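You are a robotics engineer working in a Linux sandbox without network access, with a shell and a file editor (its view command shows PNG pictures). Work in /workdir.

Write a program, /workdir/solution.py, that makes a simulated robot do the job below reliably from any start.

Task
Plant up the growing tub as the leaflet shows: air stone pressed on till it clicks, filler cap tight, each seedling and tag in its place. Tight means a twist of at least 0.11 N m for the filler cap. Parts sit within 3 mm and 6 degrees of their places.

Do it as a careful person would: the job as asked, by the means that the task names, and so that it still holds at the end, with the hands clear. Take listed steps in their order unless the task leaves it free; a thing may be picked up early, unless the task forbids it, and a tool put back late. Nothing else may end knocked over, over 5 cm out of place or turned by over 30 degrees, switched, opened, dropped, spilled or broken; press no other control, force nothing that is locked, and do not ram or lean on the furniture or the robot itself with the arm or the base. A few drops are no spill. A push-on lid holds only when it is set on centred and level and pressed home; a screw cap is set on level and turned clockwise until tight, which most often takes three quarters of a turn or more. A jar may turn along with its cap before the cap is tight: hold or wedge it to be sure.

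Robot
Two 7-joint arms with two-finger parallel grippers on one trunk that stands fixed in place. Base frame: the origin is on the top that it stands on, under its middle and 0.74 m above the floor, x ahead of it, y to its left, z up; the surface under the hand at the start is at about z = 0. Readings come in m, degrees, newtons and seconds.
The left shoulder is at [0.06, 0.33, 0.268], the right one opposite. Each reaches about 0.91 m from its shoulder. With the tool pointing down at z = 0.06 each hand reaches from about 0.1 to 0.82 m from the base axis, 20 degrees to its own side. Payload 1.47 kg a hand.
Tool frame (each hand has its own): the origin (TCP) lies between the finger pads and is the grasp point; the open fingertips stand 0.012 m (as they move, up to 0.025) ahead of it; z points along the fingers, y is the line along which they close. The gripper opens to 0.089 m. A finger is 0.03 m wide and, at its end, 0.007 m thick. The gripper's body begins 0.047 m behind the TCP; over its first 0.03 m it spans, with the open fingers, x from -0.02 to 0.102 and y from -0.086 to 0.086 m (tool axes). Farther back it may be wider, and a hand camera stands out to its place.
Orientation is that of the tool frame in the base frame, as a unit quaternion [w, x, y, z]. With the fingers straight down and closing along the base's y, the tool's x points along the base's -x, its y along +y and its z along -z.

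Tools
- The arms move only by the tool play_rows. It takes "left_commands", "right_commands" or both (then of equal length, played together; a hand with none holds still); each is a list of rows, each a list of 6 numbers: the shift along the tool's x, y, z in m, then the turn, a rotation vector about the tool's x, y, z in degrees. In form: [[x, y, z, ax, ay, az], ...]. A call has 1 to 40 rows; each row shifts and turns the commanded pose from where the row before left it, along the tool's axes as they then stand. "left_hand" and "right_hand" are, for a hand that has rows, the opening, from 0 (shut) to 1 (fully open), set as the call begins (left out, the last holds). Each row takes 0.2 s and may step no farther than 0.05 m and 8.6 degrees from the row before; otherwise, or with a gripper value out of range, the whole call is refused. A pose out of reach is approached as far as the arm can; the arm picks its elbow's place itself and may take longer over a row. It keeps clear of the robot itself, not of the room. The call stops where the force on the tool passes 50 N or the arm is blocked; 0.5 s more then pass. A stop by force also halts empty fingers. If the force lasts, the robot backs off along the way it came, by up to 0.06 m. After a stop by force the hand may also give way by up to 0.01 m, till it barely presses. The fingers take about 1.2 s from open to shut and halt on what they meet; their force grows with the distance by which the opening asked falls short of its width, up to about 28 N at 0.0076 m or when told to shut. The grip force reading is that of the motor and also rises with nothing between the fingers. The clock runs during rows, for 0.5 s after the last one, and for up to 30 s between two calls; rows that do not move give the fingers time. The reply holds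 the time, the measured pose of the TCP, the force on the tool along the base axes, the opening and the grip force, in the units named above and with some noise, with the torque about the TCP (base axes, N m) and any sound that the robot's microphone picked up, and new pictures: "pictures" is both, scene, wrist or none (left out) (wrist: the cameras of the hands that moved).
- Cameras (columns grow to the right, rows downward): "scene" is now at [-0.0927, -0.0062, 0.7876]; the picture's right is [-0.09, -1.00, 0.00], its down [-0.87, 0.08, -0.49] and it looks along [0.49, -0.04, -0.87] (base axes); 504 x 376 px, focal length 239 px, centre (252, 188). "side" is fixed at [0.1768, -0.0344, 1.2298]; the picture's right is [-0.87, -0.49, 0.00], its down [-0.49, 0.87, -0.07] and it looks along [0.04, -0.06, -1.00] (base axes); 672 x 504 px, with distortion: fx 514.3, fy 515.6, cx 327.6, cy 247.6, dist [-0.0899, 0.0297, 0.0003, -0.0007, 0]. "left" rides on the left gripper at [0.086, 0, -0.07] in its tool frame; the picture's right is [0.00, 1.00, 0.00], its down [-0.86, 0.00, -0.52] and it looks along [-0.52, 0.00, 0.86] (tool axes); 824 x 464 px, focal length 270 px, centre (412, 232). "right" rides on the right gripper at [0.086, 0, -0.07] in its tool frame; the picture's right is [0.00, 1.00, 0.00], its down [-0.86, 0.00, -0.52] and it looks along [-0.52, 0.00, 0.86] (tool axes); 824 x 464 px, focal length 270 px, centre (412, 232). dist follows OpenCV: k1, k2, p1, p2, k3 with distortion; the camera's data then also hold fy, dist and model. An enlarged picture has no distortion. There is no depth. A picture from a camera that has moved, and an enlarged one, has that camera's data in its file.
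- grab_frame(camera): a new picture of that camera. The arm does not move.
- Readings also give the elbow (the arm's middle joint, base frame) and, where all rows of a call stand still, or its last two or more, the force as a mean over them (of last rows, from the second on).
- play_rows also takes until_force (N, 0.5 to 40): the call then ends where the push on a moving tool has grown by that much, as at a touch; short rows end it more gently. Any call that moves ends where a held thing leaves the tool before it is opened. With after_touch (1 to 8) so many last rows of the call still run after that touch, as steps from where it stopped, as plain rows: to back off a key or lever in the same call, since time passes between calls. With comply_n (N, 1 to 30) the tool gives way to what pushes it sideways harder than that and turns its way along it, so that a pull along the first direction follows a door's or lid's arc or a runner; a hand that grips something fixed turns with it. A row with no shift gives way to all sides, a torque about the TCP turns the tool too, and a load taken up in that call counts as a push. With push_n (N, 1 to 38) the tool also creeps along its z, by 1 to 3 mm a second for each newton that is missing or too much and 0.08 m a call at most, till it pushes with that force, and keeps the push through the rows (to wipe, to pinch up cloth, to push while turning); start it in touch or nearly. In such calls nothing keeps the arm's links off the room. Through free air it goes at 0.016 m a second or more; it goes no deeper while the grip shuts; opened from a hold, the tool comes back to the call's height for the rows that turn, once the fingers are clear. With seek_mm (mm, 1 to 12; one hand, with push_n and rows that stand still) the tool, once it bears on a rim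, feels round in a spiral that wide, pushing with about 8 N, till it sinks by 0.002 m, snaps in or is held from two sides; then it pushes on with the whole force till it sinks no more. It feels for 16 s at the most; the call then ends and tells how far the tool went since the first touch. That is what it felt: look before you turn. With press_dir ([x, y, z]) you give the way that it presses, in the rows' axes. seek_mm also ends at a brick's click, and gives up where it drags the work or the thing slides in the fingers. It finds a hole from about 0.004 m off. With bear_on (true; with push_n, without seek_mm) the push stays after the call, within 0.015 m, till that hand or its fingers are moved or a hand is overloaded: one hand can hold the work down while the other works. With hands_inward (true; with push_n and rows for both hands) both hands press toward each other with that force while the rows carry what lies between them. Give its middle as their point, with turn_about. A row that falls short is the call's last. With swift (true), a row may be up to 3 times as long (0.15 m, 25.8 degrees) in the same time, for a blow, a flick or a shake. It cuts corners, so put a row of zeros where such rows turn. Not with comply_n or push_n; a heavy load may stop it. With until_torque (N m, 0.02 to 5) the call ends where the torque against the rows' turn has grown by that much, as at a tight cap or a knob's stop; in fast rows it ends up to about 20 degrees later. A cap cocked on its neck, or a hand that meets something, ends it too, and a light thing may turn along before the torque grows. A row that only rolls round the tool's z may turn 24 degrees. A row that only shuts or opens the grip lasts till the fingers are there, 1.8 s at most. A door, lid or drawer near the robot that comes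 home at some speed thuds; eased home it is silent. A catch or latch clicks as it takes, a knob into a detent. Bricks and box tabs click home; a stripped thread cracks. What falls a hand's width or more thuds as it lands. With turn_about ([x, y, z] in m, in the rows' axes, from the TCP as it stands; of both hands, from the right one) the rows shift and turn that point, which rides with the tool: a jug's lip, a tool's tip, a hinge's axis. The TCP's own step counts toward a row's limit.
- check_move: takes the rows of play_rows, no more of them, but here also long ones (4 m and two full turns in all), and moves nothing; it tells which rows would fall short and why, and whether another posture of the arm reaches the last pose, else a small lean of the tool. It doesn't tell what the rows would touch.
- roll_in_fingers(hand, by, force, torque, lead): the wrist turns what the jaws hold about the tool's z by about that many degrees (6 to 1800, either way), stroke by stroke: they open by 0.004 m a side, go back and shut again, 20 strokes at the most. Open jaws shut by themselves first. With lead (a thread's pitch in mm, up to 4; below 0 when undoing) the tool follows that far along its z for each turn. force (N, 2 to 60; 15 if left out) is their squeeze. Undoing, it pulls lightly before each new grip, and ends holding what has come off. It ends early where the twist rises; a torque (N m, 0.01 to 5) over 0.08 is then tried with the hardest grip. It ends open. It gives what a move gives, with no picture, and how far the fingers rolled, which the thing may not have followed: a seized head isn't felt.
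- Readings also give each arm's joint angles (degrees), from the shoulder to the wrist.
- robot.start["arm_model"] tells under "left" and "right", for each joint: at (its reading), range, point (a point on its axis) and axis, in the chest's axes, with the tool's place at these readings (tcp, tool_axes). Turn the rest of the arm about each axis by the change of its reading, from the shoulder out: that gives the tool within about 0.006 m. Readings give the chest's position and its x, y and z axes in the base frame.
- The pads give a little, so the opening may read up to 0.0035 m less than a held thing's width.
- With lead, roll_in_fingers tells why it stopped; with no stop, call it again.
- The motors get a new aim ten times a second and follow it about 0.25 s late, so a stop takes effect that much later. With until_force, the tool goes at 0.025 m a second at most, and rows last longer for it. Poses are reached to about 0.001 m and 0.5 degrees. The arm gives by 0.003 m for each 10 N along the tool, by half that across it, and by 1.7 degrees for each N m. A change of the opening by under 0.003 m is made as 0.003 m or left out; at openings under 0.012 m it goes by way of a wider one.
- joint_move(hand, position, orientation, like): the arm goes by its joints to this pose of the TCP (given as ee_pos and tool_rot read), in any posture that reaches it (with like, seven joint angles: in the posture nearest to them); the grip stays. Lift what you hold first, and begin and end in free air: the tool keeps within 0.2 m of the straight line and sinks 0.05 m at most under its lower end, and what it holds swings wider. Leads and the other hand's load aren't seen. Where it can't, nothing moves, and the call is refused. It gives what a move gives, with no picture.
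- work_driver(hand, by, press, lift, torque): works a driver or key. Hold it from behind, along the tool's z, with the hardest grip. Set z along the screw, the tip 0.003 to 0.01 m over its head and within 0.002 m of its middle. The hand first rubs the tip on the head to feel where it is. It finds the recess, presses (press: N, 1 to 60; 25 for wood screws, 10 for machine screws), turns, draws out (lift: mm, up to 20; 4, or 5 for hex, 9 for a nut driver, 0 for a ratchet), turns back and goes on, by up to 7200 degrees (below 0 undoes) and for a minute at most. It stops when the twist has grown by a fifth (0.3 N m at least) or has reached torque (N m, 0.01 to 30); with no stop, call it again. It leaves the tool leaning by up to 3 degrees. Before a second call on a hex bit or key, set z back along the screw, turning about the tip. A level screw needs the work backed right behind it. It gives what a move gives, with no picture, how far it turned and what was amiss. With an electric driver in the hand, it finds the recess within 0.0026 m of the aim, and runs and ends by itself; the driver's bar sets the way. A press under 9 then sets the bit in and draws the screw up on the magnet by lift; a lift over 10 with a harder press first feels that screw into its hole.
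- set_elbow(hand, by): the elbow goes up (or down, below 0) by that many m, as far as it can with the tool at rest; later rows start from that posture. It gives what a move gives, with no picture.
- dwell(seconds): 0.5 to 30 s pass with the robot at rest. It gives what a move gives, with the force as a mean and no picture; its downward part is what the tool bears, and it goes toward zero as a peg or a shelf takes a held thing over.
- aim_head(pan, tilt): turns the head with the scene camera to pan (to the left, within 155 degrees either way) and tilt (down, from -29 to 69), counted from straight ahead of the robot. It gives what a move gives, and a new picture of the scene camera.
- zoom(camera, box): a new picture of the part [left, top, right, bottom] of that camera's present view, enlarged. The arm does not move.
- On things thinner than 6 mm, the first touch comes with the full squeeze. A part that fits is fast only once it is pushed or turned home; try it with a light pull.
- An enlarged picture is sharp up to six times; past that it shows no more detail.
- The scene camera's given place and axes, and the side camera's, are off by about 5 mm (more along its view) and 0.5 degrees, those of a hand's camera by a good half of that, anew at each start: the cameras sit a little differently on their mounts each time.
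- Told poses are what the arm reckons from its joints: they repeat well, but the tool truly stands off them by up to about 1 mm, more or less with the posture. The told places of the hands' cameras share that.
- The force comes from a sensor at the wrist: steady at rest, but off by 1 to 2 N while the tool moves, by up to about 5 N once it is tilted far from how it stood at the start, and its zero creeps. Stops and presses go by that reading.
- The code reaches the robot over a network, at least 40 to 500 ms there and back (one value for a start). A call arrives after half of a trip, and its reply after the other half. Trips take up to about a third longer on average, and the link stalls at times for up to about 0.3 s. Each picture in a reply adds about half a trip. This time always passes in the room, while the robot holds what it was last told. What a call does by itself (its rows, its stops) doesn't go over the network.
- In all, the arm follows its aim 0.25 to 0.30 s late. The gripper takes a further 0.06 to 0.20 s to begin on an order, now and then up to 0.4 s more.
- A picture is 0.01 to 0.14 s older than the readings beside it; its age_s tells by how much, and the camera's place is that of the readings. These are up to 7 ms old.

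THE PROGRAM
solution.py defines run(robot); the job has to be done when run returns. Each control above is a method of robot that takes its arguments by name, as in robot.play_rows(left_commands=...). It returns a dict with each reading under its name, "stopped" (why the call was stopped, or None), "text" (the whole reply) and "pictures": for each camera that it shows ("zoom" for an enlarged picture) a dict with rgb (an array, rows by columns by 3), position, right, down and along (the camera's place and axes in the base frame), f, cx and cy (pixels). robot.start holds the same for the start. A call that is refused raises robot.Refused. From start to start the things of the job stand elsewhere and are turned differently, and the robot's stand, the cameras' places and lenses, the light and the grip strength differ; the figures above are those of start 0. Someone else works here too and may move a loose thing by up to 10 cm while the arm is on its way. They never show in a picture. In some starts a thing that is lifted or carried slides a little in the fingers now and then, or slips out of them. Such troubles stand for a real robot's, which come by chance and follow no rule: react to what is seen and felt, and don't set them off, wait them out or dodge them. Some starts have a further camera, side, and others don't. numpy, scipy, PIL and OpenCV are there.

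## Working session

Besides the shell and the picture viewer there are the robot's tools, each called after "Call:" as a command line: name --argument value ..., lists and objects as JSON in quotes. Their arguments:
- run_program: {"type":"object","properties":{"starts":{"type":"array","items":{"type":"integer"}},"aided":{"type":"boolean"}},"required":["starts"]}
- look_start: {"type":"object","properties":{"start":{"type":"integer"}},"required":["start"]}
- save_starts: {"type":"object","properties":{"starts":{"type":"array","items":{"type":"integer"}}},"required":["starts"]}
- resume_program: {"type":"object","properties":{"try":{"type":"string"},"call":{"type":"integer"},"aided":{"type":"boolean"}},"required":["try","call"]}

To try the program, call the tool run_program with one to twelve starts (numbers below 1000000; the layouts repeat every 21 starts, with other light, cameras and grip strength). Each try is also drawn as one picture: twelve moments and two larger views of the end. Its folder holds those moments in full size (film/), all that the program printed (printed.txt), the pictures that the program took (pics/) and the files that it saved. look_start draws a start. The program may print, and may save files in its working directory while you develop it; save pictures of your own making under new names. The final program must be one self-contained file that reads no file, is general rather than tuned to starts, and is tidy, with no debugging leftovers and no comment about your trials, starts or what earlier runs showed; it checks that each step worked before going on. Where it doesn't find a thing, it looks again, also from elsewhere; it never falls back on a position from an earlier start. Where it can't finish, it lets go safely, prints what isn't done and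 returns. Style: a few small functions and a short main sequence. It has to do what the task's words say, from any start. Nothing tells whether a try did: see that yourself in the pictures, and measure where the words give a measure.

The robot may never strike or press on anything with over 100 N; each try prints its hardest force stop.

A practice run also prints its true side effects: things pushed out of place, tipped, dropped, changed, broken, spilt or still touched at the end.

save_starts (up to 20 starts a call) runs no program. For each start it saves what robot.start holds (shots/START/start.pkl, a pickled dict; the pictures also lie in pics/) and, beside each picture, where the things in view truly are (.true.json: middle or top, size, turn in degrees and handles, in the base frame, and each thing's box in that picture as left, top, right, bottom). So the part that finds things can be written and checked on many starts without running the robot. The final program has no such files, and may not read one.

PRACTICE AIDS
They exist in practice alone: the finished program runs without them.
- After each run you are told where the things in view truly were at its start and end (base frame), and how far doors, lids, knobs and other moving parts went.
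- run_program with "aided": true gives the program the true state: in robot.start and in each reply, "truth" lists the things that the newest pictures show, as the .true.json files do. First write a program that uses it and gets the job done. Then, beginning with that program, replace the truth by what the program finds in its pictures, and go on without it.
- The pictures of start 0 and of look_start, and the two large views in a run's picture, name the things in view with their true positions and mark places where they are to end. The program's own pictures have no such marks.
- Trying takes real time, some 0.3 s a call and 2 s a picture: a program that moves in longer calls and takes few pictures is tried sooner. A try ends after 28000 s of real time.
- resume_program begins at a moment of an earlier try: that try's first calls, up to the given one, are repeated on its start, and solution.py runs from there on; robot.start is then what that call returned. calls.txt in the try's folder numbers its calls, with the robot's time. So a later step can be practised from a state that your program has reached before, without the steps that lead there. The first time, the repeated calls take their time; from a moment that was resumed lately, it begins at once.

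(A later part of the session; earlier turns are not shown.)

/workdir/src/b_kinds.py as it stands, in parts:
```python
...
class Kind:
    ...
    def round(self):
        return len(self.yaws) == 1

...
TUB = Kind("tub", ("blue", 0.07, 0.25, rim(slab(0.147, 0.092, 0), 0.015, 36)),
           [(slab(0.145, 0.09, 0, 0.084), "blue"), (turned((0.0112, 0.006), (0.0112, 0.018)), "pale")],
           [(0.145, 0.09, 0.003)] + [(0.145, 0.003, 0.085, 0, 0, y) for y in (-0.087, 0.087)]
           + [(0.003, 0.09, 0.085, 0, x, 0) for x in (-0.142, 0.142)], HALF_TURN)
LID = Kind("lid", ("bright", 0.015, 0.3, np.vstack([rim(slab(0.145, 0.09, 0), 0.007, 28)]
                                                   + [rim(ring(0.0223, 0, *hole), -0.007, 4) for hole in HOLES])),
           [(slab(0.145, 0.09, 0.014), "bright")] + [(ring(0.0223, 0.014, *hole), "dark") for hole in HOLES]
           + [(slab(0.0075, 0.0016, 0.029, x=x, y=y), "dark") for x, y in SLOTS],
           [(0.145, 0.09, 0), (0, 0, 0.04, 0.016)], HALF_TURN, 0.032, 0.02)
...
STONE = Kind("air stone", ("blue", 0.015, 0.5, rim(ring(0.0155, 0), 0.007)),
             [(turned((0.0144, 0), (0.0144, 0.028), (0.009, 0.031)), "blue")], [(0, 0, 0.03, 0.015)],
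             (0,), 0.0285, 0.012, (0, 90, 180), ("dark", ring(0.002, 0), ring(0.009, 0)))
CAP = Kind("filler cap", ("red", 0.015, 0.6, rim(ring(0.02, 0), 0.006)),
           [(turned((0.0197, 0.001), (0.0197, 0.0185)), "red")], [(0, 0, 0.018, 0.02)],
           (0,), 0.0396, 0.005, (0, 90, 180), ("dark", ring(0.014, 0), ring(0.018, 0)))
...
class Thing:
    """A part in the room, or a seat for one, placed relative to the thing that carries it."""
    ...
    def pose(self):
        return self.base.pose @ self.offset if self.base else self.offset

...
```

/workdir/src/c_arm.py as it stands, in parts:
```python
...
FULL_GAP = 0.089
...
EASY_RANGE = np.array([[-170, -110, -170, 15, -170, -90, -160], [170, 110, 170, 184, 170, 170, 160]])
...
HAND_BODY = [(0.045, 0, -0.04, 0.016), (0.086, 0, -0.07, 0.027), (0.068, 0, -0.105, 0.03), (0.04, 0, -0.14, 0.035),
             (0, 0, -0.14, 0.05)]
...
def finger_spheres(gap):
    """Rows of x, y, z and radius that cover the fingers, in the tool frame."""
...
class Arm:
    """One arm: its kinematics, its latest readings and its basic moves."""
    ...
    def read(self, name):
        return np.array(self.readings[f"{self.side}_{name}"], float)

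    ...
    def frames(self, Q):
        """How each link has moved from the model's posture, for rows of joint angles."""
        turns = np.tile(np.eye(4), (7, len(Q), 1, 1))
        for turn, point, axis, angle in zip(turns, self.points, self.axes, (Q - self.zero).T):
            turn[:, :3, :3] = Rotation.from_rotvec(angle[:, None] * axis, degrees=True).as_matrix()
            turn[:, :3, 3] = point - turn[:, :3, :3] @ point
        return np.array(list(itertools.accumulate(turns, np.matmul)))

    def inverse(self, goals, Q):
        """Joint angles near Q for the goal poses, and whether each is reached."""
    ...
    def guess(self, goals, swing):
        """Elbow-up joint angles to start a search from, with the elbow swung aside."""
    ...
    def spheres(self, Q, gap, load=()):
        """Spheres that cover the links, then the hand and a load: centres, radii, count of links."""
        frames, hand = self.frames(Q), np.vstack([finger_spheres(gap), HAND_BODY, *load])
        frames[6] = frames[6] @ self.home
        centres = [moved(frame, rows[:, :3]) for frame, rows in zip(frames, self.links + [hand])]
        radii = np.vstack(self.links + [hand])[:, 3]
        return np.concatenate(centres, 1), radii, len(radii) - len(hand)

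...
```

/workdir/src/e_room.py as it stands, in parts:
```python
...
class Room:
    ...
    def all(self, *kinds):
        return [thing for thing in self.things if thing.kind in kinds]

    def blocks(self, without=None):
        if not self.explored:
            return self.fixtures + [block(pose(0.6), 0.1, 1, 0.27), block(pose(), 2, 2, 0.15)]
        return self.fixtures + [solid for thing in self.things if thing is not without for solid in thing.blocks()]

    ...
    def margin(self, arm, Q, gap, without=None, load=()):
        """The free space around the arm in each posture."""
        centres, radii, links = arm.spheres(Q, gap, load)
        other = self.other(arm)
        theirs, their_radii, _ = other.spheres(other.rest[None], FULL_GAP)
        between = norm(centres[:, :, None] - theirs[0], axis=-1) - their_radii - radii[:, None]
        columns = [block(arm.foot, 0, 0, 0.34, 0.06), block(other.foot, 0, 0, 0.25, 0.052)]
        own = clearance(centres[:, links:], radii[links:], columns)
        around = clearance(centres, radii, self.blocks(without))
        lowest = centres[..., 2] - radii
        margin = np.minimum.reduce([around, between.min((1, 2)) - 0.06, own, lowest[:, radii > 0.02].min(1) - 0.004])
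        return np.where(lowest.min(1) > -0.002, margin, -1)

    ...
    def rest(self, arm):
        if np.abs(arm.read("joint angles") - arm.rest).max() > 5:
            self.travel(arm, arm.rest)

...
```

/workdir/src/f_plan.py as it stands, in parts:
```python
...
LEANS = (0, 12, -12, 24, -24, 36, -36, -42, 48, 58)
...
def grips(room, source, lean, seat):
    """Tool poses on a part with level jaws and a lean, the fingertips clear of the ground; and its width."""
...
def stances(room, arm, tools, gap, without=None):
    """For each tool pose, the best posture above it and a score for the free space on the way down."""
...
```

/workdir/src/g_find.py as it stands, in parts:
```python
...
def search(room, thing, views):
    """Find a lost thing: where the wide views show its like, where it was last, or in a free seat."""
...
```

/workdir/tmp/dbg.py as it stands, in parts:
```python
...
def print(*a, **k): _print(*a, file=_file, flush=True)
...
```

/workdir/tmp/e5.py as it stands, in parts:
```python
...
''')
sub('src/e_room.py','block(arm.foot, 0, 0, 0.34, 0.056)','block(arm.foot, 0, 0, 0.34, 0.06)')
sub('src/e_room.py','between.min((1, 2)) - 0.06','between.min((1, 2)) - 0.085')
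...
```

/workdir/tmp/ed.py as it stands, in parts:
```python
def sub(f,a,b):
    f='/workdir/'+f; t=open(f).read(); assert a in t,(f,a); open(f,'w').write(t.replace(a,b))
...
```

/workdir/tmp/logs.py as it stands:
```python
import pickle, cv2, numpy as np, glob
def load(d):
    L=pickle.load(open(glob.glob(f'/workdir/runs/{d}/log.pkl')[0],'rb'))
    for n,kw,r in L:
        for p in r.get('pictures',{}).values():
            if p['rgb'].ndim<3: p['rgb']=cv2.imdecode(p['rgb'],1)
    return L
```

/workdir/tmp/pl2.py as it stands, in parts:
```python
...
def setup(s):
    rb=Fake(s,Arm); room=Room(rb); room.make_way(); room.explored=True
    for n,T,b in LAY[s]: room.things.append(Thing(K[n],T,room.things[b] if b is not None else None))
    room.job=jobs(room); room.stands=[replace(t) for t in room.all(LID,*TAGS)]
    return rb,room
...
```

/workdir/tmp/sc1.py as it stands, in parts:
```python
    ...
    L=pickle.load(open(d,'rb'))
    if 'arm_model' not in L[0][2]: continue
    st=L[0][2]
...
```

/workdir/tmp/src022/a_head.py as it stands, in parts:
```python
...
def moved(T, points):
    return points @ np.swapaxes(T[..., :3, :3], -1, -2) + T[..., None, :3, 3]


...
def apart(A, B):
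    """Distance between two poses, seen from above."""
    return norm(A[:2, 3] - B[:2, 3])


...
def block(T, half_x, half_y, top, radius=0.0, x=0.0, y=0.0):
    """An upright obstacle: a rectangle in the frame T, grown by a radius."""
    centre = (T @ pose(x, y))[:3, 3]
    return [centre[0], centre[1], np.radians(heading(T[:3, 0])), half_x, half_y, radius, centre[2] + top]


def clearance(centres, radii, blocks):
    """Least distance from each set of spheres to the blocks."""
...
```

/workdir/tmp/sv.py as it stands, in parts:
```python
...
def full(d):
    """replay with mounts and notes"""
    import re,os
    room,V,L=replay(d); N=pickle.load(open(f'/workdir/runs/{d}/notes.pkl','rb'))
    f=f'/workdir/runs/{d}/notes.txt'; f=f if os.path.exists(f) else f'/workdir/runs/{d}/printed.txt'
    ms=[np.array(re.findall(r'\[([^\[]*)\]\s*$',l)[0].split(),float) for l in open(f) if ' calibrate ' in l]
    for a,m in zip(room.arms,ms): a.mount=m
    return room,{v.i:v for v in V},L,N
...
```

```bash
cd /workdir/tmp; cat > sc4.py <<'E'
from sv import *
import re
np.set_printoptions(precision=0,suppress=True,linewidth=200)
out=pickle.load(open('../runs/024_start52/self.pkl','rb'))
st=load('024_start52')[0][2]; a=Arm(types.SimpleNamespace(start=st),'left',st)
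for gap,turn,lean,z,G,B,q,t in out:
    m=re.search(r'\(row (\d+): ([^;]*); short by ([\d.]+)',t)
    if not m: print(gap,turn,lean,z,'none'); continue
    k=int(m[1]); 
    if k<3: continue
    r=.2-.003*(k-1)+float(m[3]); T=B@pose(r,0,z,turn,-lean,180)
    Q,ok=a.inverse(T[None],a.guess(T[None],0)); c,rad,n=a.spheres(Q,gap); 
    H=np.vstack([finger_spheres(gap),HAND_BODY]); P=moved(T,H[:,:3]); d=np.hypot(*(P-a.foot[:3,3])[:,:2].T)-H[:,3]-.06; j=d.argmin()
    print(gap,turn,lean,z,m[2][-12:],'r',round(r*1e3),'own',round(d[j]*1e3),'sph',j%12 if j<24 else j,'z',round(P[j,2]*1e3),Q[0] if 'body' in m[2] else '')
E
python3 sc4.py | awk '$1==0.067' 
```

```text
0.067 -165 0 0.03 robot's body r 178 own 11 sph 9 z 100 [  20.  -46.    0.  178.    0.   37. -165.]
0.067 -165 0 0.1 robot's body r 176 own 9 sph 9 z 170 [  20.  -63.    0.  178.    0.   61. -165.]
0.067 -165 24 0.03 robot's body r 136 own 2 sph 9 z 129 [  20.  -21.   -7.  175.    2.   50. -172.]
0.067 -165 24 0.1 robot's body r 128 own -6 sph 9 z 199 [  18.  -41.   -5.  172.    1.   72. -170.]
0.067 -165 36 0.03 robot's body r 112 own -2 sph 9 z 137 [  25.  -11.  -14.  170.    2.   57. -172.]
0.067 -165 36 0.1 robot's body r 108 own -6 sph 9 z 207 [  19.  -29.   -8.  167.    1.   77. -172.]
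0.067 -165 48 0.03 robot's body r 106 own 14 sph 9 z 141 [  17.    3.   -6.  161.    5.   64. -172.]
0.067 -165 48 0.1 robot's body r 106 own 14 sph 9 z 211 [  25.  -14.  -15.  160.    2.   81. -172.]
0.067 -135 0 0.03 he shoulder) r 176 own 43 sph 9 z 100 
0.067 -135 0 0.1 he shoulder) r 138 own 11 sph 9 z 170 
0.067 -135 24 0.03 robot's body r 121 own 6 sph 9 z 129 [  14.  -30.  -17.  178.    3.   50. -156.]
0.067 -135 24 0.1 robot's body r 127 own 11 sph 9 z 199 [  13.  -47.  -14.  175.    1.   72. -150.]
0.067 -135 36 0.03 robot's body r 122 own 17 sph 9 z 137 [  19.  -13.  -23.  171.   10.   55. -165.]
0.067 -135 36 0.1 robot's body r 123 own 18 sph 9 z 207 [  15.  -31.  -20.  169.    4.   74. -157.]
0.067 -135 48 0.03 robot's body r 125 own 21 sph 2 z 28 [  21.    3.  -26.  161.   18.   64. -172.]
0.067 -135 48 0.1 robot's body r 123 own 19 sph 2 z 98 [  18.  -16.  -26.  161.    9.   79. -164.]
0.067 -105 -42 0.03 robot's body r 167 own 14 sph 8 z 73 [ 16. -27.  60. 178. -18.  40. -41.]
0.067 -105 -42 0.1 robot's body r 154 own 1 sph 8 z 143 [ 41. -54.  45. 178.  -1.  67. -60.]
0.067 -105 -24 0.03 robot's body r 173 own 22 sph 8 z 82 [ 32. -45.  28. 178.  -5.  40. -69.]
0.067 -105 -24 0.1 robot's body r 155 own 4 sph 8 z 152 [ 41. -75.  26. 178.   1.  73. -79.]
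0.067 -105 0 0.03 robot's body r 178 own 34 sph 8 z 87 [  20.  -46.    0.  178.    0.   37. -105.]
0.067 -105 0 0.1 robot's body r 150 own 6 sph 8 z 157 [  20.  -81.    0.  178.    0.   75. -105.]
0.067 -105 24 0.03 robot's body r 152 own 20 sph 8 z 82 [  15.  -31.  -25.  178.    8.   43. -137.]
0.067 -105 24 0.1 robot's body r 137 own 6 sph 8 z 152 [   7.  -57.  -22.  178.    1.   71. -128.]
0.067 -105 36 0.03 robot's body r 140 own 16 sph 8 z 76 [  19.  -20.  -38.  176.   14.   49. -151.]
0.067 -105 36 0.1 robot's body r 132 own 9 sph 8 z 146 [   8.  -43.  -32.  175.    3.   71. -138.]
0.067 -105 48 0.03 robot's body r 133 own 16 sph 8 z 68 [  27.   -3.  -49.  168.   27.   59. -168.]
0.067 -105 48 0.1 robot's body r 131 own 14 sph 8 z 138 [  14.  -28.  -42.  168.    9.   74. -148.]
0.067 -75 -42 0.03 robot's body r 131 own 11 sph 8 z 73 [ 18. -13.  44. 173. -18.  53. -21.]
0.067 -75 -42 0.1 robot's body r 129 own 10 sph 8 z 143 [ 30. -36.  37. 172.  -5.  72. -37.]
0.067 -75 -24 0.03 robot's body r 141 own 10 sph 8 z 82 [ 29. -35.  25. 178.  -4.  46. -44.]
0.067 -75 -24 0.1 robot's body r 130 own 0 sph 8 z 152 [ 34. -60.  22. 178.   0.  73. -52.]
0.067 -75 0 0.03 robot's body r 179 own 35 sph 8 z 87 [ 20. -45.   0. 178.   0.  37. -75.]
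0.067 -75 0 0.1 robot's body r 146 own 2 sph 8 z 157 [ 20. -85.   0. 178.   0.  77. -75.]
0.067 -75 24 0.03 robot's body r 175 own 24 sph 8 z 82 [   9.  -43.  -28.  178.    7.   38. -111.]
0.067 -75 24 0.1 robot's body r 156 own 5 sph 8 z 152 [  -0.  -75.  -26.  178.   -1.   72. -101.]
0.067 -75 36 0.03 robot's body r 170 own 17 sph 8 z 76 [  17.  -31.  -48.  178.   14.   38. -130.]
0.067 -75 36 0.1 robot's body r 158 own 5 sph 8 z 146 [  -2.  -60.  -38.  178.    0.   67. -114.]
0.067 -75 48 0.03 robot's body r 170 own 17 sph 8 z 68 [  36.  -21.  -73.  176.   25.   44. -149.]
0.067 -75 48 0.1 robot's body r 158 own 5 sph 8 z 138 [   4.  -46.  -52.  178.    4.   65. -126.]
0.067 -45 -42 0.03 robot's body r 121 own 17 sph 0 z 26 [ 19.  -5.  26. 167. -14.  59. -10.]
0.067 -45 -42 0.1 robot's body r 119 own 15 sph 0 z 96 [ 24. -24.  23. 165.  -6.  76. -20.]
0.067 -45 -24 0.03 robot's body r 116 own 14 sph 0 z 20 [ 27. -32.  17. 178.  -2.  51. -24.]
0.067 -45 -24 0.1 robot's body r 123 own 21 sph 0 z 90 [ 27. -49.  15. 176.  -1.  73. -30.]
0.067 -45 0 0.03 he shoulder) r 176 own 51 sph 9 z 130 
0.067 -45 0 0.1 he shoulder) r 138 own 14 sph 9 z 200 
0.067 -15 -42 0.03 robot's body r 103 own 17 sph 0 z 26 [ 20.  -5.   8. 166.  -4.  60.  -3.]
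0.067 -15 -42 0.1 robot's body r 97 own 11 sph 0 z 96 [ 22. -23.   8. 166.  -2.  79.  -6.]
0.067 -15 -24 0.03 robot's body r 95 own 11 sph 0 z 20 [ 23. -34.   6. 178.   0.  55.  -8.]
0.067 -15 -24 0.1 robot's body r 103 own 19 sph 0 z 90 [ 23. -50.   5. 176.   0.  77. -10.]
0.067 -15 0 0.03 robot's body r 176 own 66 sph 24 z 170 [ 20. -48.  -0. 178.  -0.  39. -15.]
0.067 -15 0 0.1 he shoulder) r 139 own 29 sph 24 z 240 
0.067 15 -42 0.03 robot's body r 108 own 21 sph 10 z 26 [ 20.  -4.  -8. 165.   4.  60.   3.]
0.067 15 -42 0.1 robot's body r 103 own 17 sph 10 z 96 [ 18. -22.  -8. 164.   2.  79.   6.]
0.067 15 -24 0.03 robot's body r 101 own 17 sph 10 z 20 [ 17. -32.  -6. 178.   0.  54.   8.]
0.067 15 -24 0.1 robot's body r 109 own 24 sph 10 z 90 [ 17. -48.  -5. 175.   0.  76.  10.]
0.067 15 0 0.03 robot's body r 176 own 66 sph 24 z 170 [ 20. -48.  -0. 178.  -0.  39.  15.]
0.067 15 0 0.1 he shoulder) r 139 own 29 sph 24 z 240 
0.067 45 -42 0.03 robot's body r 124 own 20 sph 10 z 26 [ 22.  -5. -26. 166.  14.  59.  10.]
0.067 45 -42 0.1 robot's body r 122 own 18 sph 10 z 96 [ 16. -24. -23. 165.   6.  76.  19.]
0.067 45 -24 0.03 robot's body r 121 own 19 sph 10 z 20 [ 14. -30. -17. 178.   3.  50.  24.]
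0.067 45 -24 0.1 robot's body r 126 own 24 sph 10 z 90 [ 13. -48. -14. 175.   1.  72.  30.]
0.067 45 0 0.03 he shoulder) r 176 own 51 sph 7 z 130 
0.067 45 0 0.1 he shoulder) r 138 own 14 sph 7 z 200 
0.067 75 -42 0.03 robot's body r 134 own 14 sph 6 z 73 [ 23. -13. -44. 172.  19.  53.  21.]
0.067 75 -42 0.1 robot's body r 130 own 10 sph 6 z 143 [ 10. -36. -37. 172.   5.  72.  37.]
0.067 75 -24 0.03 robot's body r 151 own 19 sph 6 z 82 [ 15. -31. -25. 178.   8.  43.  43.]
0.067 75 -24 0.1 robot's body r 136 own 5 sph 6 z 152 [  7. -58. -22. 178.   1.  71.  52.]
0.067 75 0 0.03 robot's body r 176 own 32 sph 6 z 87 [ 20. -48.   0. 178.   0.  39.  75.]
0.067 75 0 0.1 robot's body r 150 own 6 sph 6 z 157 [ 20. -81.   0. 178.   0.  75.  75.]
0.067 75 24 0.03 robot's body r 173 own 22 sph 6 z 82 [ 32. -45.  28. 178.  -5.  40. 111.]
0.067 75 24 0.1 robot's body r 155 own 4 sph 6 z 152 [ 41. -76.  26. 178.   1.  73. 101.]
0.067 75 36 0.03 robot's body r 167 own 14 sph 6 z 76 [ 25. -32.  48. 178. -12.  39. 130.]
0.067 75 36 0.1 robot's body r 155 own 2 sph 6 z 146 [ 43. -61.  39. 178.   1.  68. 113.]
0.067 75 48 0.03 robot's body r 167 own 14 sph 6 z 68 [  5. -22.  73. 176. -24.  44. 149.]
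0.067 75 48 0.1 robot's body r 154 own 1 sph 6 z 138 [ 38. -47.  52. 178.  -3.  66. 126.]
0.067 105 -42 0.03 robot's body r 171 own 18 sph 6 z 73 [ 26. -26. -60. 178.  20.  40.  40.]
0.067 105 -42 0.1 robot's body r 158 own 5 sph 6 z 143 [  0. -53. -45. 178.   2.  66.  60.]
0.067 105 -24 0.03 robot's body r 175 own 24 sph 6 z 82 [  9. -44. -28. 178.   6.  39.  69.]
0.067 105 -24 0.1 robot's body r 156 own 5 sph 6 z 152 [ -0. -75. -26. 178.  -1.  72.  79.]
0.067 105 0 0.03 robot's body r 178 own 34 sph 6 z 87 [ 20. -46.   0. 178.   0.  37. 105.]
0.067 105 0 0.1 robot's body r 147 own 3 sph 6 z 157 [ 20. -84.   0. 178.   0.  77. 105.]
0.067 105 24 0.03 robot's body r 141 own 10 sph 6 z 82 [ 29. -36.  25. 178.  -4.  46. 136.]
0.067 105 24 0.1 robot's body r 129 own -1 sph 6 z 152 [ 35. -61.  22. 178.   1.  74. 128.]
0.067 105 36 0.03 robot's body r 131 own 8 sph 6 z 76 [ 23. -22.  38. 177. -11.  50. 151.]
0.067 105 36 0.1 robot's body r 131 own 8 sph 6 z 146 [ 32. -43.  32. 175.  -3.  71. 138.]
0.067 105 48 0.03 robot's body r 131 own 14 sph 6 z 68 [ 13.  -4.  49. 168. -26.  59. 168.]
0.067 105 48 0.1 robot's body r 130 own 14 sph 6 z 138 [ 26. -28.  42. 168.  -9.  74. 148.]
0.067 135 0 0.03 robot's body r 188 own 54 sph 9 z 100 [ 20. -38.   0. 178.   0.  32. 135.]
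0.067 135 0 0.1 he shoulder) r 151 own 22 sph 9 z 170 
0.067 135 24 0.03 robot's body r 118 own 3 sph 9 z 129 [ 26. -31.  17. 178.  -2.  51. 156.]
0.067 135 24 0.1 robot's body r 124 own 8 sph 9 z 199 [ 27. -49.  15. 176.  -1.  73. 150.]
0.067 135 36 0.03 robot's body r 120 own 15 sph 9 z 137 [ 21. -13.  24. 172. -10.  55. 165.]
0.067 135 36 0.1 robot's body r 119 own 14 sph 9 z 207 [ 26. -33.  21. 169.  -4.  75. 157.]
0.067 135 48 0.03 robot's body r 123 own 19 sph 0 z 28 [ 19.   2.  26. 162. -17.  64. 172.]
0.067 135 48 0.1 robot's body r 120 own 16 sph 0 z 98 [ 22. -16.  26. 162.  -8.  79. 164.]
0.067 165 0 0.1 robot's body r 179 own 11 sph 9 z 170 [ 20. -62.   0. 178.   0.  60. 165.]
0.067 165 24 0.03 robot's body r 136 own 2 sph 9 z 129 [ 20. -21.   7. 175.  -2.  50. 172.]
0.067 165 24 0.1 robot's body r 128 own -6 sph 9 z 199 [ 22. -41.   5. 172.  -1.  72. 170.]
0.067 165 36 0.03 robot's body r 113 own -1 sph 9 z 137 [ 15. -11.  14. 169.  -2.  57. 172.]
0.067 165 36 0.1 robot's body r 108 own -6 sph 9 z 207 [ 21. -29.   9. 167.  -1.  77. 172.]
0.067 165 48 0.03 robot's body r 100 own 8 sph 9 z 141 [ 22.   2.   7. 162.  -5.  64. 172.]
0.067 165 48 0.1 robot's body r 101 own 9 sph 9 z 211 [ 15. -15.  15. 161.  -1.  81. 172.]
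```

```bash
cd /workdir/tmp; cp -r ../src src023; cat ed.py; python3 - <<'E'
from ed import *
sub('e_room.py','block(arm.foot, 0, 0, 0.34, 0.06), block(other.foot','block(arm.foot, 0, 0, 0.34, 0.07), block(other.foot')
E
cat > q6.py <<'E'
from pl2 import *
np.set_printoptions(precision=3,suppress=True,linewidth=200)
def parts(room,arm,Q,gap,without):
    centres, radii, links = arm.spheres(Q, gap)
    other = room.other(arm)
    theirs, their_radii, _ = other.spheres(other.rest[None], FULL_GAP)
    between = (norm(centres[:, :, None] - theirs[0], axis=-1) - their_radii - radii[:, None]).min()-.06
    columns = [block(arm.foot, 0, 0, 0.34, 0.07), block(other.foot, 0, 0, 0.25, 0.052)]
    own = clearance(centres[:, links:], radii[links:], columns)[0]
    out={'between':between,'own':own}
    for i,f in enumerate(room.fixtures): out[f'fix{i}']=clearance(centres,radii,[f])[0]
    for t in room.things:
        if t is not without and t.blocks(): out[t.kind.name]=min(out.get(t.kind.name,9),clearance(centres,radii,t.blocks())[0])
    out['range']=np.minimum(Q - EASY_RANGE[0], EASY_RANGE[1] - Q).min()*.001
    out['bench']=(centres[0,:,2]-radii)[radii>.02].min()-.004
    return {k:round(float(v)*1e3) for k,v in out.items() if v<.012}
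def options(room,th,extra,leans=LEANS,n=4):
    best=[]
    for arm in room.arms:
        for lean in leans:
            if apart(arm.foot,th.pose)>.85: continue
            h,w=grips(room,th,lean,Thing(th.kind,pose(.3)))
            if not len(h): continue
            Q,sc=stances(room,arm,th.pose@h,w+extra,th); i=sc.argmax(); best.append((sc[i],arm,lean,Q[i],th.pose@h[i],w))
    best.sort(key=lambda b:-b[0])
    for b in best[:n]:
        q,_=b[1].inverse(b[4][None],b[3][None]); print('   ',extra,round(b[0]*1e3),b[1].side[0],b[2],parts(room,b[1],b[3][None],b[5]+extra,th),q.round()[0],parts(room,b[1],q,b[5]+extra,th))
if __name__=='__main__':
    rb,room=setup(10); tub,lid=room.all(TUB,LID); lid.offset=tub.pose@pose(z=.075); cap=room.all(CAP)[0]; room.all(STONE)[0].away=True
    for extra in (.027,.016,.012): options(room,cap,extra,(0,12,-12,18,-18,24,-24,30,-30,36,-36,42,-42,48,58))
E
python3 q6.py
```

```text
def sub(f,a,b):
    f='/workdir/'+f; t=open(f).read(); assert a in t,(f,a); open(f,'w').write(t.replace(a,b))
def cut(f,a,b,new):
    f='/workdir/'+f; t=open(f).read(); i=t.index(a); j=t.index(b,i+1) if b else len(t); open(f,'w').write(t[:i]+new+t[j:])
    0.027 10 l 48 {'own': 3} [  93.  -25.  -90.  168.   -5.   57. -147.] {'own': 3}
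    0.027 10 l 42 {'own': 2} [  80.  -30.  -78.  172.  -13.   55. -139.] {'own': 2, 'range': 12}
    0.027 9 l 58 {'own': 5} [ 103.  -48. -111.  159.  -25.   68. -131.] {'own': 5}
    0.027 6 l -36 {'own': -3} [ 56. -25. -45. 177.   2.  52.  32.] {'own': -3, 'tub': 11, 'lid': 11, 'range': 7, 'bench': 8}
    0.016 10 l 48 {'own': 8} [  93.  -25.  -90.  168.   -5.   57. -147.] {'own': 8}
    0.016 10 l 42 {'own': 4} [  80.  -30.  -78.  172.  -13.   55. -139.] {'own': 4, 'range': 12}
    0.016 9 l 58 {'own': 9} [ 103.  -48. -111.  159.  -25.   68. -131.] {'own': 9}
    0.016 6 l -36 {'own': -1} [ 56. -25. -45. 177.   2.  52.  32.] {'own': -1, 'range': 7, 'bench': 8}
    0.012 10 l 48 {'own': 9} [  93.  -25.  -90.  168.   -5.   57. -147.] {'own': 9}
    0.012 10 l 42 {'own': 4} [  80.  -30.  -78.  172.  -13.   55. -139.] {'own': 4, 'range': 12}
    0.012 9 l 58 {'own': 10} [ 103.  -48. -111.  159.  -25.   68. -131.] {'own': 10}
    0.012 6 l -36 {'own': 0} [ 56. -25. -45. 177.   2.  52.  32.] {'own': 0, 'range': 7, 'bench': 8}Traceback (most recent call last):
  File "<stdin>", line 2, in <module>
  File "/workdir/tmp/ed.py", line 2, in sub
    f='/workdir/'+f; t=open(f).read(); assert a in t,(f,a); open(f,'w').write(t.replace(a,b))
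                       ~~~~^^^
FileNotFoundError: [Errno 2] No such file or directory: '/workdir/e_room.py'
```

```bash
cd /workdir/tmp; python3 - <<'E'
from ed import *
sub('src/e_room.py','block(arm.foot, 0, 0, 0.34, 0.06), block(other.foot','block(arm.foot, 0, 0, 0.34, 0.07), block(other.foot')
E
python3 q6.py
```

```text
    0.027 2 l 58 {'own': 5} [ 117.  -26. -116.  161.   -2.   63. -152.] {'own': 5, 'range': 8}
    0.027 1 l 48 {'own': 3} [  93.  -25.  -90.  168.   -5.   57. -147.] {'own': 3}
    0.027 0 l 42 {'own': 2} [  62.  -16.  -51.  172.   10.   55. -157.] {'own': 2, 'range': 3}
    0.027 0 l -24 {'own': 11} [ 34. -48.  68. 178.  41.  61. -54.] {'own': 11, 'tub': 4, 'lid': 4, 'range': 6}
    0.016 6 l 58 {'own': 9} [ 117.  -26. -116.  161.   -2.   63. -152.] {'own': 9, 'range': 8}
    0.016 5 l 48 {'own': 8} [  93.  -25.  -90.  168.   -5.   57. -147.] {'own': 8}
    0.016 2 l 42 {'own': 4} [  62.  -16.  -51.  172.   10.   55. -157.] {'own': 4, 'range': 3}
    0.016 0 l -36 {'own': 11} [ 58. -17. -34. 173.   8.  54.  21.] {'own': 11, 'tub': 1, 'lid': 1, 'range': 11, 'bench': 8}
    0.012 7 l 58 {'own': 10} [ 103.  -48. -111.  159.  -25.   68. -131.] {'own': 10}
    0.012 6 l 48 {'own': 9} [  93.  -25.  -90.  168.   -5.   57. -147.] {'own': 9}
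    0.012 2 l -36 {} [ 58. -17. -34. 173.   8.  54.  21.] {'tub': 3, 'lid': 3, 'range': 11, 'bench': 8}
    0.012 2 l 42 {'own': 4} [  80.  -30.  -78.  172.  -13.   55. -139.] {'own': 4, 'range': 12}
```

```bash
cd /workdir/tmp; python3 sc4.py | awk '$1==0.05 && $8<126 {print $2,$3,$4,"r",$8,"own",$10,"sph",$12}' | paste - - -
```

```text
-165 36 0.03 r 111 own -3 sph 9	-165 36 0.1 r 112 own -2 sph 9	-165 48 0.03 r 106 own 14 sph 9
-165 48 0.1 r 111 own 19 sph 9	-135 24 0.03 r 115 own 0 sph 9	-135 24 0.1 r 122 own 7 sph 9
-135 36 0.03 r 116 own 11 sph 9	-135 36 0.1 r 121 own 16 sph 9	-135 48 0.03 r 119 own 19 sph 2
-135 48 0.1 r 120 own 20 sph 2	-105 36 0.1 r 125 own 7 sph 8	-105 48 0.1 r 124 own 12 sph 8
-75 -42 0.03 r 124 own 10 sph 8	-75 -42 0.1 r 124 own 10 sph 8	-75 -24 0.1 r 123 own -1 sph 8
-45 -42 0.03 r 117 own 17 sph 0	-45 -42 0.1 r 119 own 19 sph 0	-45 -24 0.03 r 113 own 15 sph 0
-45 -24 0.1 r 121 own 23 sph 0	-15 -42 0.03 r 106 own 17 sph 0	-15 -42 0.1 r 105 own 16 sph 0
-15 -24 0.03 r 98 own 12 sph 0	-15 -24 0.1 r 107 own 21 sph 0	15 -42 0.03 r 109 own 19 sph 10
15 -42 0.1 r 110 own 20 sph 10	15 -24 0.03 r 102 own 16 sph 10	15 -24 0.1 r 112 own 25 sph 10
45 -42 0.03 r 119 own 19 sph 10	45 -42 0.1 r 120 own 20 sph 10	45 -24 0.03 r 115 own 17 sph 10
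45 -24 0.1 r 122 own 24 sph 10	75 -42 0.1 r 124 own 10 sph 6	105 24 0.1 r 123 own -1 sph 6
105 36 0.1 r 124 own 6 sph 6	105 48 0.03 r 124 own 12 sph 6	105 48 0.1 r 124 own 12 sph 6
135 24 0.03 r 117 own 2 sph 9	135 24 0.1 r 120 own 5 sph 9	135 36 0.03 r 114 own 9 sph 9
135 36 0.1 r 119 own 14 sph 9	135 48 0.03 r 117 own 17 sph 0	135 48 0.1 r 119 own 19 sph 0
165 36 0.03 r 112 own -2 sph 9	165 36 0.1 r 109 own -5 sph 9	165 48 0.03 r 103 own 11 sph 9
165 48 0.1 r 108 own 16 sph 9		
```

```bash
cd /workdir/tmp; python3 - <<'E'
from ed import *
sub('src/e_room.py','block(arm.foot, 0, 0, 0.34, 0.07), block(other.foot','block(arm.foot, 0, 0, 0.34, 0.06), block(other.foot')
sub('src/e_room.py','clearance(centres[:, links:], radii[links:], columns)','clearance(centres[:, links:], radii[links:].clip(0.025), columns)')
sub('tmp/q6.py','0.34, 0.07)','0.34, 0.06)'); sub('tmp/q6.py','radii[links:], col','radii[links:].clip(.025), col')
sub('tmp/q6.py','48,58))','48,58,68),7)')
E
python3 q6.py
```

```text
    0.027 -2 l 30 {'own': 5} [ 20. -25.  55. 171.  19.  57. 156.] {'own': 2, 'tub': 3, 'lid': 11, 'range': 4}
    0.027 -3 l -24 {'own': 1} [ 34. -48.  68. 178.  41.  61. -54.] {'own': 1, 'tub': 4, 'lid': 4, 'range': 6}
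    0.027 -3 l 24 {'own': 1} [ 34. -48.  68. 178.  41.  61. 126.] {'own': 1, 'tub': 5, 'range': 6}
    0.027 -4 l -42 {'own': -2} [ 60.  -8. -36. 168.  14.  58.  14.] {'own': -2, 'tub': -4, 'lid': -4, 'bench': -4}
    0.027 -4 l 68 {'own': 1} [ 135.  -43. -126.  148.  -13.   75. -145.] {'own': 1, 'tub': -1, 'lid': -1}
    0.027 -4 l -30 {'own': 2} [ 61. -22.  24. 175.  -4.  53. -21.] {'own': 2, 'tub': -4, 'lid': 5, 'range': 9}
    0.027 -5 l -36 {'own': -2} [ 58. -17. -34. 173.   8.  54.  21.] {'own': -2, 'tub': -4, 'lid': -4, 'range': 11, 'bench': 8}
    0.016 1 l 68 {'own': 4} [ 135.  -43. -126.  148.  -13.   75. -145.] {'own': 4, 'tub': 4, 'lid': 4}
    0.016 0 l -36 {'own': 1} [ 58. -17. -34. 173.   8.  54.  21.] {'own': 1, 'tub': 1, 'lid': 1, 'range': 11, 'bench': 8}
    0.016 0 l -24 {'own': 4} [ 34. -48.  68. 178.  41.  61. -54.] {'own': 4, 'tub': 4, 'lid': 4, 'range': 6}
    0.016 0 l 58 {'own': 3} [ 125.  -36. -115.  156.  -13.   68. -145.] {'own': 3, 'tub': 3, 'lid': 3}
    0.016 0 l -30 {'own': 1} [ 55. -26. -31. 178.   2.  52.  28.] {'own': 1, 'tub': 0, 'lid': 1, 'range': 6}
    0.016 -1 l 36 {'own': 1} [  58.  -17.  -34.  173.    8.   54. -159.] {'own': 1, 'tub': 1, 'lid': 1, 'range': 1}
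    0.016 -1 l 42 {'own': 2} [  89.  -17.  -70.  168.    1.   57. -155.] {'own': 2, 'tub': 2, 'lid': 2, 'range': 5}
    0.012 2 l -36 {'own': 3} [ 58. -17. -34. 173.   8.  54.  21.] {'own': 3, 'tub': 3, 'lid': 3, 'range': 11, 'bench': 8}
    0.012 2 l 68 {'own': 5} [ 135.  -43. -126.  148.  -13.   75. -145.] {'own': 5, 'tub': 6, 'lid': 6}
    0.012 2 l -30 {'own': 2} [ 55. -26. -31. 178.   2.  52.  28.] {'own': 2, 'tub': 2, 'lid': 2, 'range': 6}
    0.012 1 l 58 {'own': 4} [ 125.  -36. -115.  156.  -13.   68. -145.] {'own': 4, 'tub': 5, 'lid': 5}
    0.012 1 l 42 {'own': 3} [  89.  -17.  -70.  168.    1.   57. -155.] {'own': 3, 'tub': 4, 'lid': 4, 'range': 5}
    0.012 1 l 30 {'own': 2} [  55.  -26.  -31.  178.    2.   52. -152.] {'own': 2, 'tub': 2, 'lid': 2, 'range': 6}
    0.012 0 l 36 {'own': 2} [  56.  -25.  -45.  177.    2.   52. -148.] {'own': 2, 'range': 7}
```

```bash
cd /workdir/tmp; cat > tg.py <<'E'
from sv import *
import re
np.set_printoptions(precision=1,suppress=True,linewidth=200)
for d in sorted(glob.glob('/workdir/runs/'+sys.argv[1]+'*')):
    L=pickle.load(open(d+'/log.pkl','rb')); N=pickle.load(open(d+'/notes.pkl','rb'))
    for k,(i,w,n,P,T) in enumerate(N):
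        if w=='check' and 'tag' in n:
            sh=[m for m in N[k-2:k] if m[1]=='short']; j=sh[-1][0]; side='left' if 'left_commands' in L[j][1] else 'right'
            def F(j):
                r=L[j][2]; return P[:3,:3].T@np.array(r[side+'_contact_force'])
            t=min([t for t in L[i][2]['truth'] if 'tag' in t['name']],key=lambda t:norm(np.array(t['centre'])-P[:3,3]))
            ih=[m for m in N[:k] if m[1]=='in hand'][-1]; th=min([t for t in L[ih[0]][2]['truth'] if 'tag' in t['name']],key=lambda t:norm(np.array(t['centre'])-moved(ih[3],np.array([[0,0,.034]]))[0]))
            print(d[-2:],i,'seek' if len(sh)>1 else '    ','short',(inv(P)@sh[-1][4])[:3,3]*1e3,'F',F(j),'after open',F(j+1),'inhand tilt',th['tilt'],'-> tilt',t['tilt'],'off',(inv(P)@np.r_[t['centre'],1])[:3]*1e3-[0,0,34])
E
python3 tg.py 023
```

```text
45 374      short [-0.1 -0.1  0. ] F [0.7 0.6 0.7] after open [ 0.3  0.5 -0.2] inhand tilt 0 -> tilt 0 off [-0.2 -1.1  0. ]
45 397      short [0.3 0.2 0.5] F [-0.2 -0.4  0.5] after open [-0.3 -0.3 -0.3] inhand tilt 0 -> tilt 5 off [-0.1  4.3  0. ]
45 420      short [ 0.1  0.2 -0.1] F [-0.4 -0.2  0.3] after open [-0.5 -0.3 -0.2] inhand tilt 1 -> tilt 0 off [0.7 1.  0. ]
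45 443      short [-0.   0.1  0.7] F [-0.7 -0.4  0.7] after open [-0.5 -0.2 -0.2] inhand tilt 0 -> tilt 4 off [-0.8  2.9  0. ]
46 375      short [-0.7 -0.2  0.1] F [1.3 0.3 1.5] after open [0.3 0.5 0.8] inhand tilt 0 -> tilt 0 off [-1.6  1.3  0. ]
46 421      short [ 0.5  0.5 -0.3] F [-0.   0.7  1.3] after open [0.2 0.7 0.1] inhand tilt 0 -> tilt 5 off [ 0.6 -0.8  0. ]
46 444      short [ 0.1 -0.1  0.1] F [0.5 0.8 1.1] after open [0.6 0.9 0.6] inhand tilt 0 -> tilt 3 off [-0.5 -0.4  0. ]
46 489      short [-0.5  0.7 -1.4] F [ 1.  -0.1  1.3] after open [1.  0.2 0.4] inhand tilt 1 -> tilt 0 off [0.3 1.8 0. ]
46 534 seek short [-1.3 -0.1 -0.9] F [-1.2  1.   8.2] after open [-0.9  0.3 -0.3] inhand tilt 0 -> tilt 0 off [-4.   0.8  0. ]
47 481      short [ 0.4  1.1 -0.6] F [-0.2 -0.1  0.5] after open [-0.1  0.1 -0.1] inhand tilt 0 -> tilt 0 off [1.  0.9 0. ]
47 504      short [-0.3 -0.4 -0.6] F [-0.2  0.4  0.9] after open [-0.3  0.4  0.1] inhand tilt 0 -> tilt 3 off [-0.6  1.7  0. ]
47 527      short [0.6 0.6 2.8] F [ 0.2 -0.2  1. ] after open [-0.4 -0.  -0.2] inhand tilt 0 -> tilt 0 off [0.5 1.  0. ]
47 551 seek short [ 0.3  0.1 -0.7] F [-4.3  0.3  8.1] after open [-0.4 -0.1 -0.3] inhand tilt 0 -> tilt 0 off [-1.8 -0.5  0. ]
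48 415      short [ 0.1 -0.2  0. ] F [-0.1 -0.1  0.9] after open [-0.1 -0.2  0.2] inhand tilt 1 -> tilt 4 off [ 1.3 -2.1  0. ]
48 461      short [-0.4  0.6 -0.4] F [ 0.1 -0.4  0.9] after open [-0.  -0.4  0.1] inhand tilt 0 -> tilt 5 off [ 0.  -2.9  0. ]
48 484      short [-0.7 -0.2 -0.2] F [ 0.3 -0.3  1. ] after open [ 0.1 -0.3  0. ] inhand tilt 0 -> tilt 0 off [ 0.9 -0.6  0. ]
48 507      short [ 0.3  0.3 -0.6] F [-0.1 -0.3  0.9] after open [-0.1 -0.2  0. ] inhand tilt 0 -> tilt 5 off [ 1.6 -2.1  0. ]
49 395      short [-0.7 -0.4  0.3] F [ 0.1 -0.7 -0.2] after open [-0.3 -0.3 -1. ] inhand tilt 0 -> tilt 2 off [-0.8 -1.5  0. ]
49 419 seek short [0.3 1.6 0.2] F [0.3 0.2 8.8] after open [-0.4 -0.3 -1. ] inhand tilt 0 -> tilt 0 off [3.1 1.6 0. ]
49 442      short [-0.6  0.7  0.1] F [0.2 0.5 0.3] after open [ 0.4  0.4 -0.7] inhand tilt 0 -> tilt 0 off [1.4 0.8 0. ]
49 465      short [ 0.1 -0.4 -0.4] F [ 0.2  0.4 -0.2] after open [ 0.1  0.3 -0.7] inhand tilt 0 -> tilt 2 off [2.  1.2 0. ]
50 420      short [ 0.1 -0.2 -0.3] F [0.3 0.4 0.1] after open [ 0.5  0.4 -0.7] inhand tilt 0 -> tilt 0 off [-1.  -0.6  0. ]
50 443      short [ 0.4  0.2 -0.5] F [-0.2 -0.5  0.1] after open [-0.2 -0.7 -0.7] inhand tilt 0 -> tilt 0 off [0.4 0.7 0. ]
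50 467 seek short [ 4.   0.  -0.6] F [ 2.2 -1.4  6.3] after open [-0.6 -0.6 -0.8] inhand tilt 1 -> tilt 0 off [2.7 0.7 0. ]
50 490      short [-0.1  0.1 -0.5] F [-0.5 -0.4 -0.3] after open [-0.7 -0.4 -1. ] inhand tilt 0 -> tilt 4 off [ 0.2 -0.9  0. ]
51 632 seek short [ 3.1  1.4 -1.3] F [3.7 0.4 7.8] after open [ 1.  -0.4  0.1] inhand tilt 0 -> tilt 0 off [3.  0.1 0. ]
51 656 seek short [ 0.5  2.8 -0.6] F [ 3.  -1.6  8.4] after open [ 0.7 -0.6  0. ] inhand tilt 0 -> tilt 0 off [3.8 1.6 0. ]
51 679      short [-0.3  0.3 -0.3] F [ 0.6 -0.2  0.8] after open [ 0.5 -0.5 -0.2] inhand tilt 0 -> tilt 2 off [ 2.6 -2.   0. ]
51 703 seek short [-2.1  0.4 -0.4] F [ 2.9 -1.7  6.8] after open [ 0.7 -0.2 -0.2] inhand tilt 0 -> tilt 0 off [-0.  -1.1  0. ]
```

```bash
cd /workdir/tmp; cat > sc5.py <<'E'
from sv import *
import re
np.set_printoptions(precision=0,suppress=True,linewidth=200)
seen=set()
for f in sorted(glob.glob('/workdir/runs/02[0-9]*/notes.txt')):
    lines=open(f).read().split('\n'); L=None; i=0
    for l in lines:
        m=re.match(r'\s*\[(\d+)\]',l)
        if m: i=int(m[1])
        if 'REFUSED joint_move' in l and '[' in l:
            q=np.array(eval(l[l.index('['):]))
            if tuple(q.round(-1)) in seen: continue
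            seen.add(tuple(q.round(-1)))
            L=L or pickle.load(open(f.replace('notes.txt','log.pkl'),'rb')); st=L[0][2]
            if 'arm_model' not in st: continue
            k=lines.index(l); side=re.search('the (left|right) arm refused',' '.join(lines[k:k+12])); side=side[1] if side else 'right'
            a=Arm(types.SimpleNamespace(start=st),side,st); link=np.concatenate([[i]*len(l) for i,l in enumerate(a.links)])
            c,r,n=a.spheres(q[None],.04); c=c[0]; lk=np.r_[link,[6]*(len(r)-n)]
            D=norm(c[:,None]-c[None],axis=2)-r-r[:,None]
            own=[D[lk==u][:,lk==v].min() for u,v in((6,0),(6,1),(5,0),(5,1),(4,0),(4,1),(3,0))]
            col=clearance(c[None,n:],r[n:].clip(.025),[block(a.foot,0,0,.34,.06)])[0]; pole=clearance(c[None],r,[block(pose(-.08),.03,0,1,.05)])[0]
            T=a.frames(q[None])[6,0]@a.home
            print(f.split('/')[-2],i,side,l[22:50],q,'own',np.array(own)*1e3,'col %.0f pole %.0f'%(col*1e3,pole*1e3),T[:3,3]*1e3)
E
python3 sc5.py; grep -n -B1 -A12 "^\[458\] CARRY" ../runs/023_start43/notes.txt | cut -c1-200; python3 - <<'E'
import pickle,numpy as np
np.set_printoptions(precision=3,suppress=True,linewidth=200)
L=pickle.load(open('/workdir/runs/023_start43/log.pkl','rb'))
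for i in range(466,474):
    n,kw,r=L[i]
    if 'right_ee_pos' in r: print(i,n,np.array(r['right_ee_pos']),np.array(r['right_joint angles']))
E
```

```text
021_start25 157 right it found no way there; nothi [ 33. -42.  22. 148.  16. 114.   0.] own [ 23.   1. 130. 109. 164. 130. 167.] col -0 pole 109 [  70. -214.  250.]
023_start43 465 right it found no way there; nothi [ 25. -74.  61. 175. -18.  72. -55.] own [47. 55. 48. -1. 81. 29. 71.] col 47 pole 73 [ 275. -293.  250.]
023_start44 358 right it found no way there; nothi [-17. -54.  53. 154.  -7. 103. 121.] own [ 23.  -1. 117.  76. 160.  93. 147.] col 11 pole 64 [ 184. -343.  250.]
023_start52 215 left it found no way there; nothi [  62.  -57.  -44.  154.    4.  102. -120.] own [ 25.  62. 117. 171. 151. 122. 148.] col 10 pole 195 [138. 232. 250.]
124-[458] identify purple seedling d=[ 0.6 -0.9 -1. ] -0.1/86.0 ERR=[-1.5  0.1 -0.1] tilt 86 0.96 6 
125:[458] CARRY purple seedling right 86.0 -> 0.0 lean 12.0 74.0 6.97
126-[462] locate purple seedling d=[-0.2 -0.4  0. ] 0.0/86.0 ERR=[-1.8  0.1 -0.1] tilt 86 [0.99]
127-[465] locate purple seedling d=[-0.1 -0.1  0. ] 0.0/86.0 ERR=[-1.9 -0.  -0.1] tilt 86 [0.99 0.88]
128-   REFUSED joint_move it found no way there; nothing moved [25.0, -73.76324745128177, 60.730014955975726, 175.2471681379066, -17.775388643941, 71.9827750039698, -55.2]
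129-[472] in hand purple seedling d=[0.4 0.8 0.8] 0.0/85.9 ERR=[-1.  -0.   0.9] tilt 86 [0.8673]
130-[475] in hand purple seedling d=[0.5 0.5 0.5] 0.0/85.9 ERR=[-1.4 -0.3  0.1] tilt 86 [0.8081]
131-     [477] t=1033.2 play_rows the force on the tool changed by as much as w []
132-[477] short purple seedling d=[ 0.8 -0.1  0.4] -0.1/85.9
133-SETBACK the right arm refused a move: it found no way there; nothing moved
134-[521] identify purple seedling d=[249.  277.8  74.9] -73.6/0.0 ERR=[ 92.6 -41.5  23. ] tilt 0 0.53 6 
135-[542] identify purple seedling d=[-2.1  9.9  0.1] 0.3/86.0 ERR=[-1.2 -0.4 -0.1] tilt 86 0.97 6 
136-[542] CARRY purple seedling right 86.0 -> 0.0 lean 12.0 74.0 6.93
137-[546] locate purple seedling d=[ 0.2 -0.2  0. ] 0.0/86.0 ERR=[-1.  -0.6 -0.1] tilt 86 [0.9902]
466 play_rows [ 0.218 -0.503  0.083] [-47.2 -27.9   8.  168.5  -8.2  46.3 -48.4]
467 play_rows [ 0.217 -0.502  0.033] [-50.3 -15.4   9.5 170.5 -13.6  32.2 -43.3]
468 play_rows [ 0.217 -0.502  0.033] [-50.3 -15.4   9.5 170.5 -13.7  32.2 -43.4]
469 play_rows [ 0.217 -0.502  0.063] [-47.6 -23.3   8.  169.5 -10.1  41.2 -46.7]
470 play_rows [ 0.216 -0.502  0.25 ] [-46.3 -44.2   6.3 149.1  -5.7  81.9 -55.2]
471 joint_move [ 0.218 -0.502  0.25 ] [-46.4 -44.1   6.5 149.   -5.4  81.6 -54.4]
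473 play_rows [ 0.218 -0.503  0.25 ] [-46.3 -43.6   6.4 148.7  -5.7  81.8 -54.9]
```

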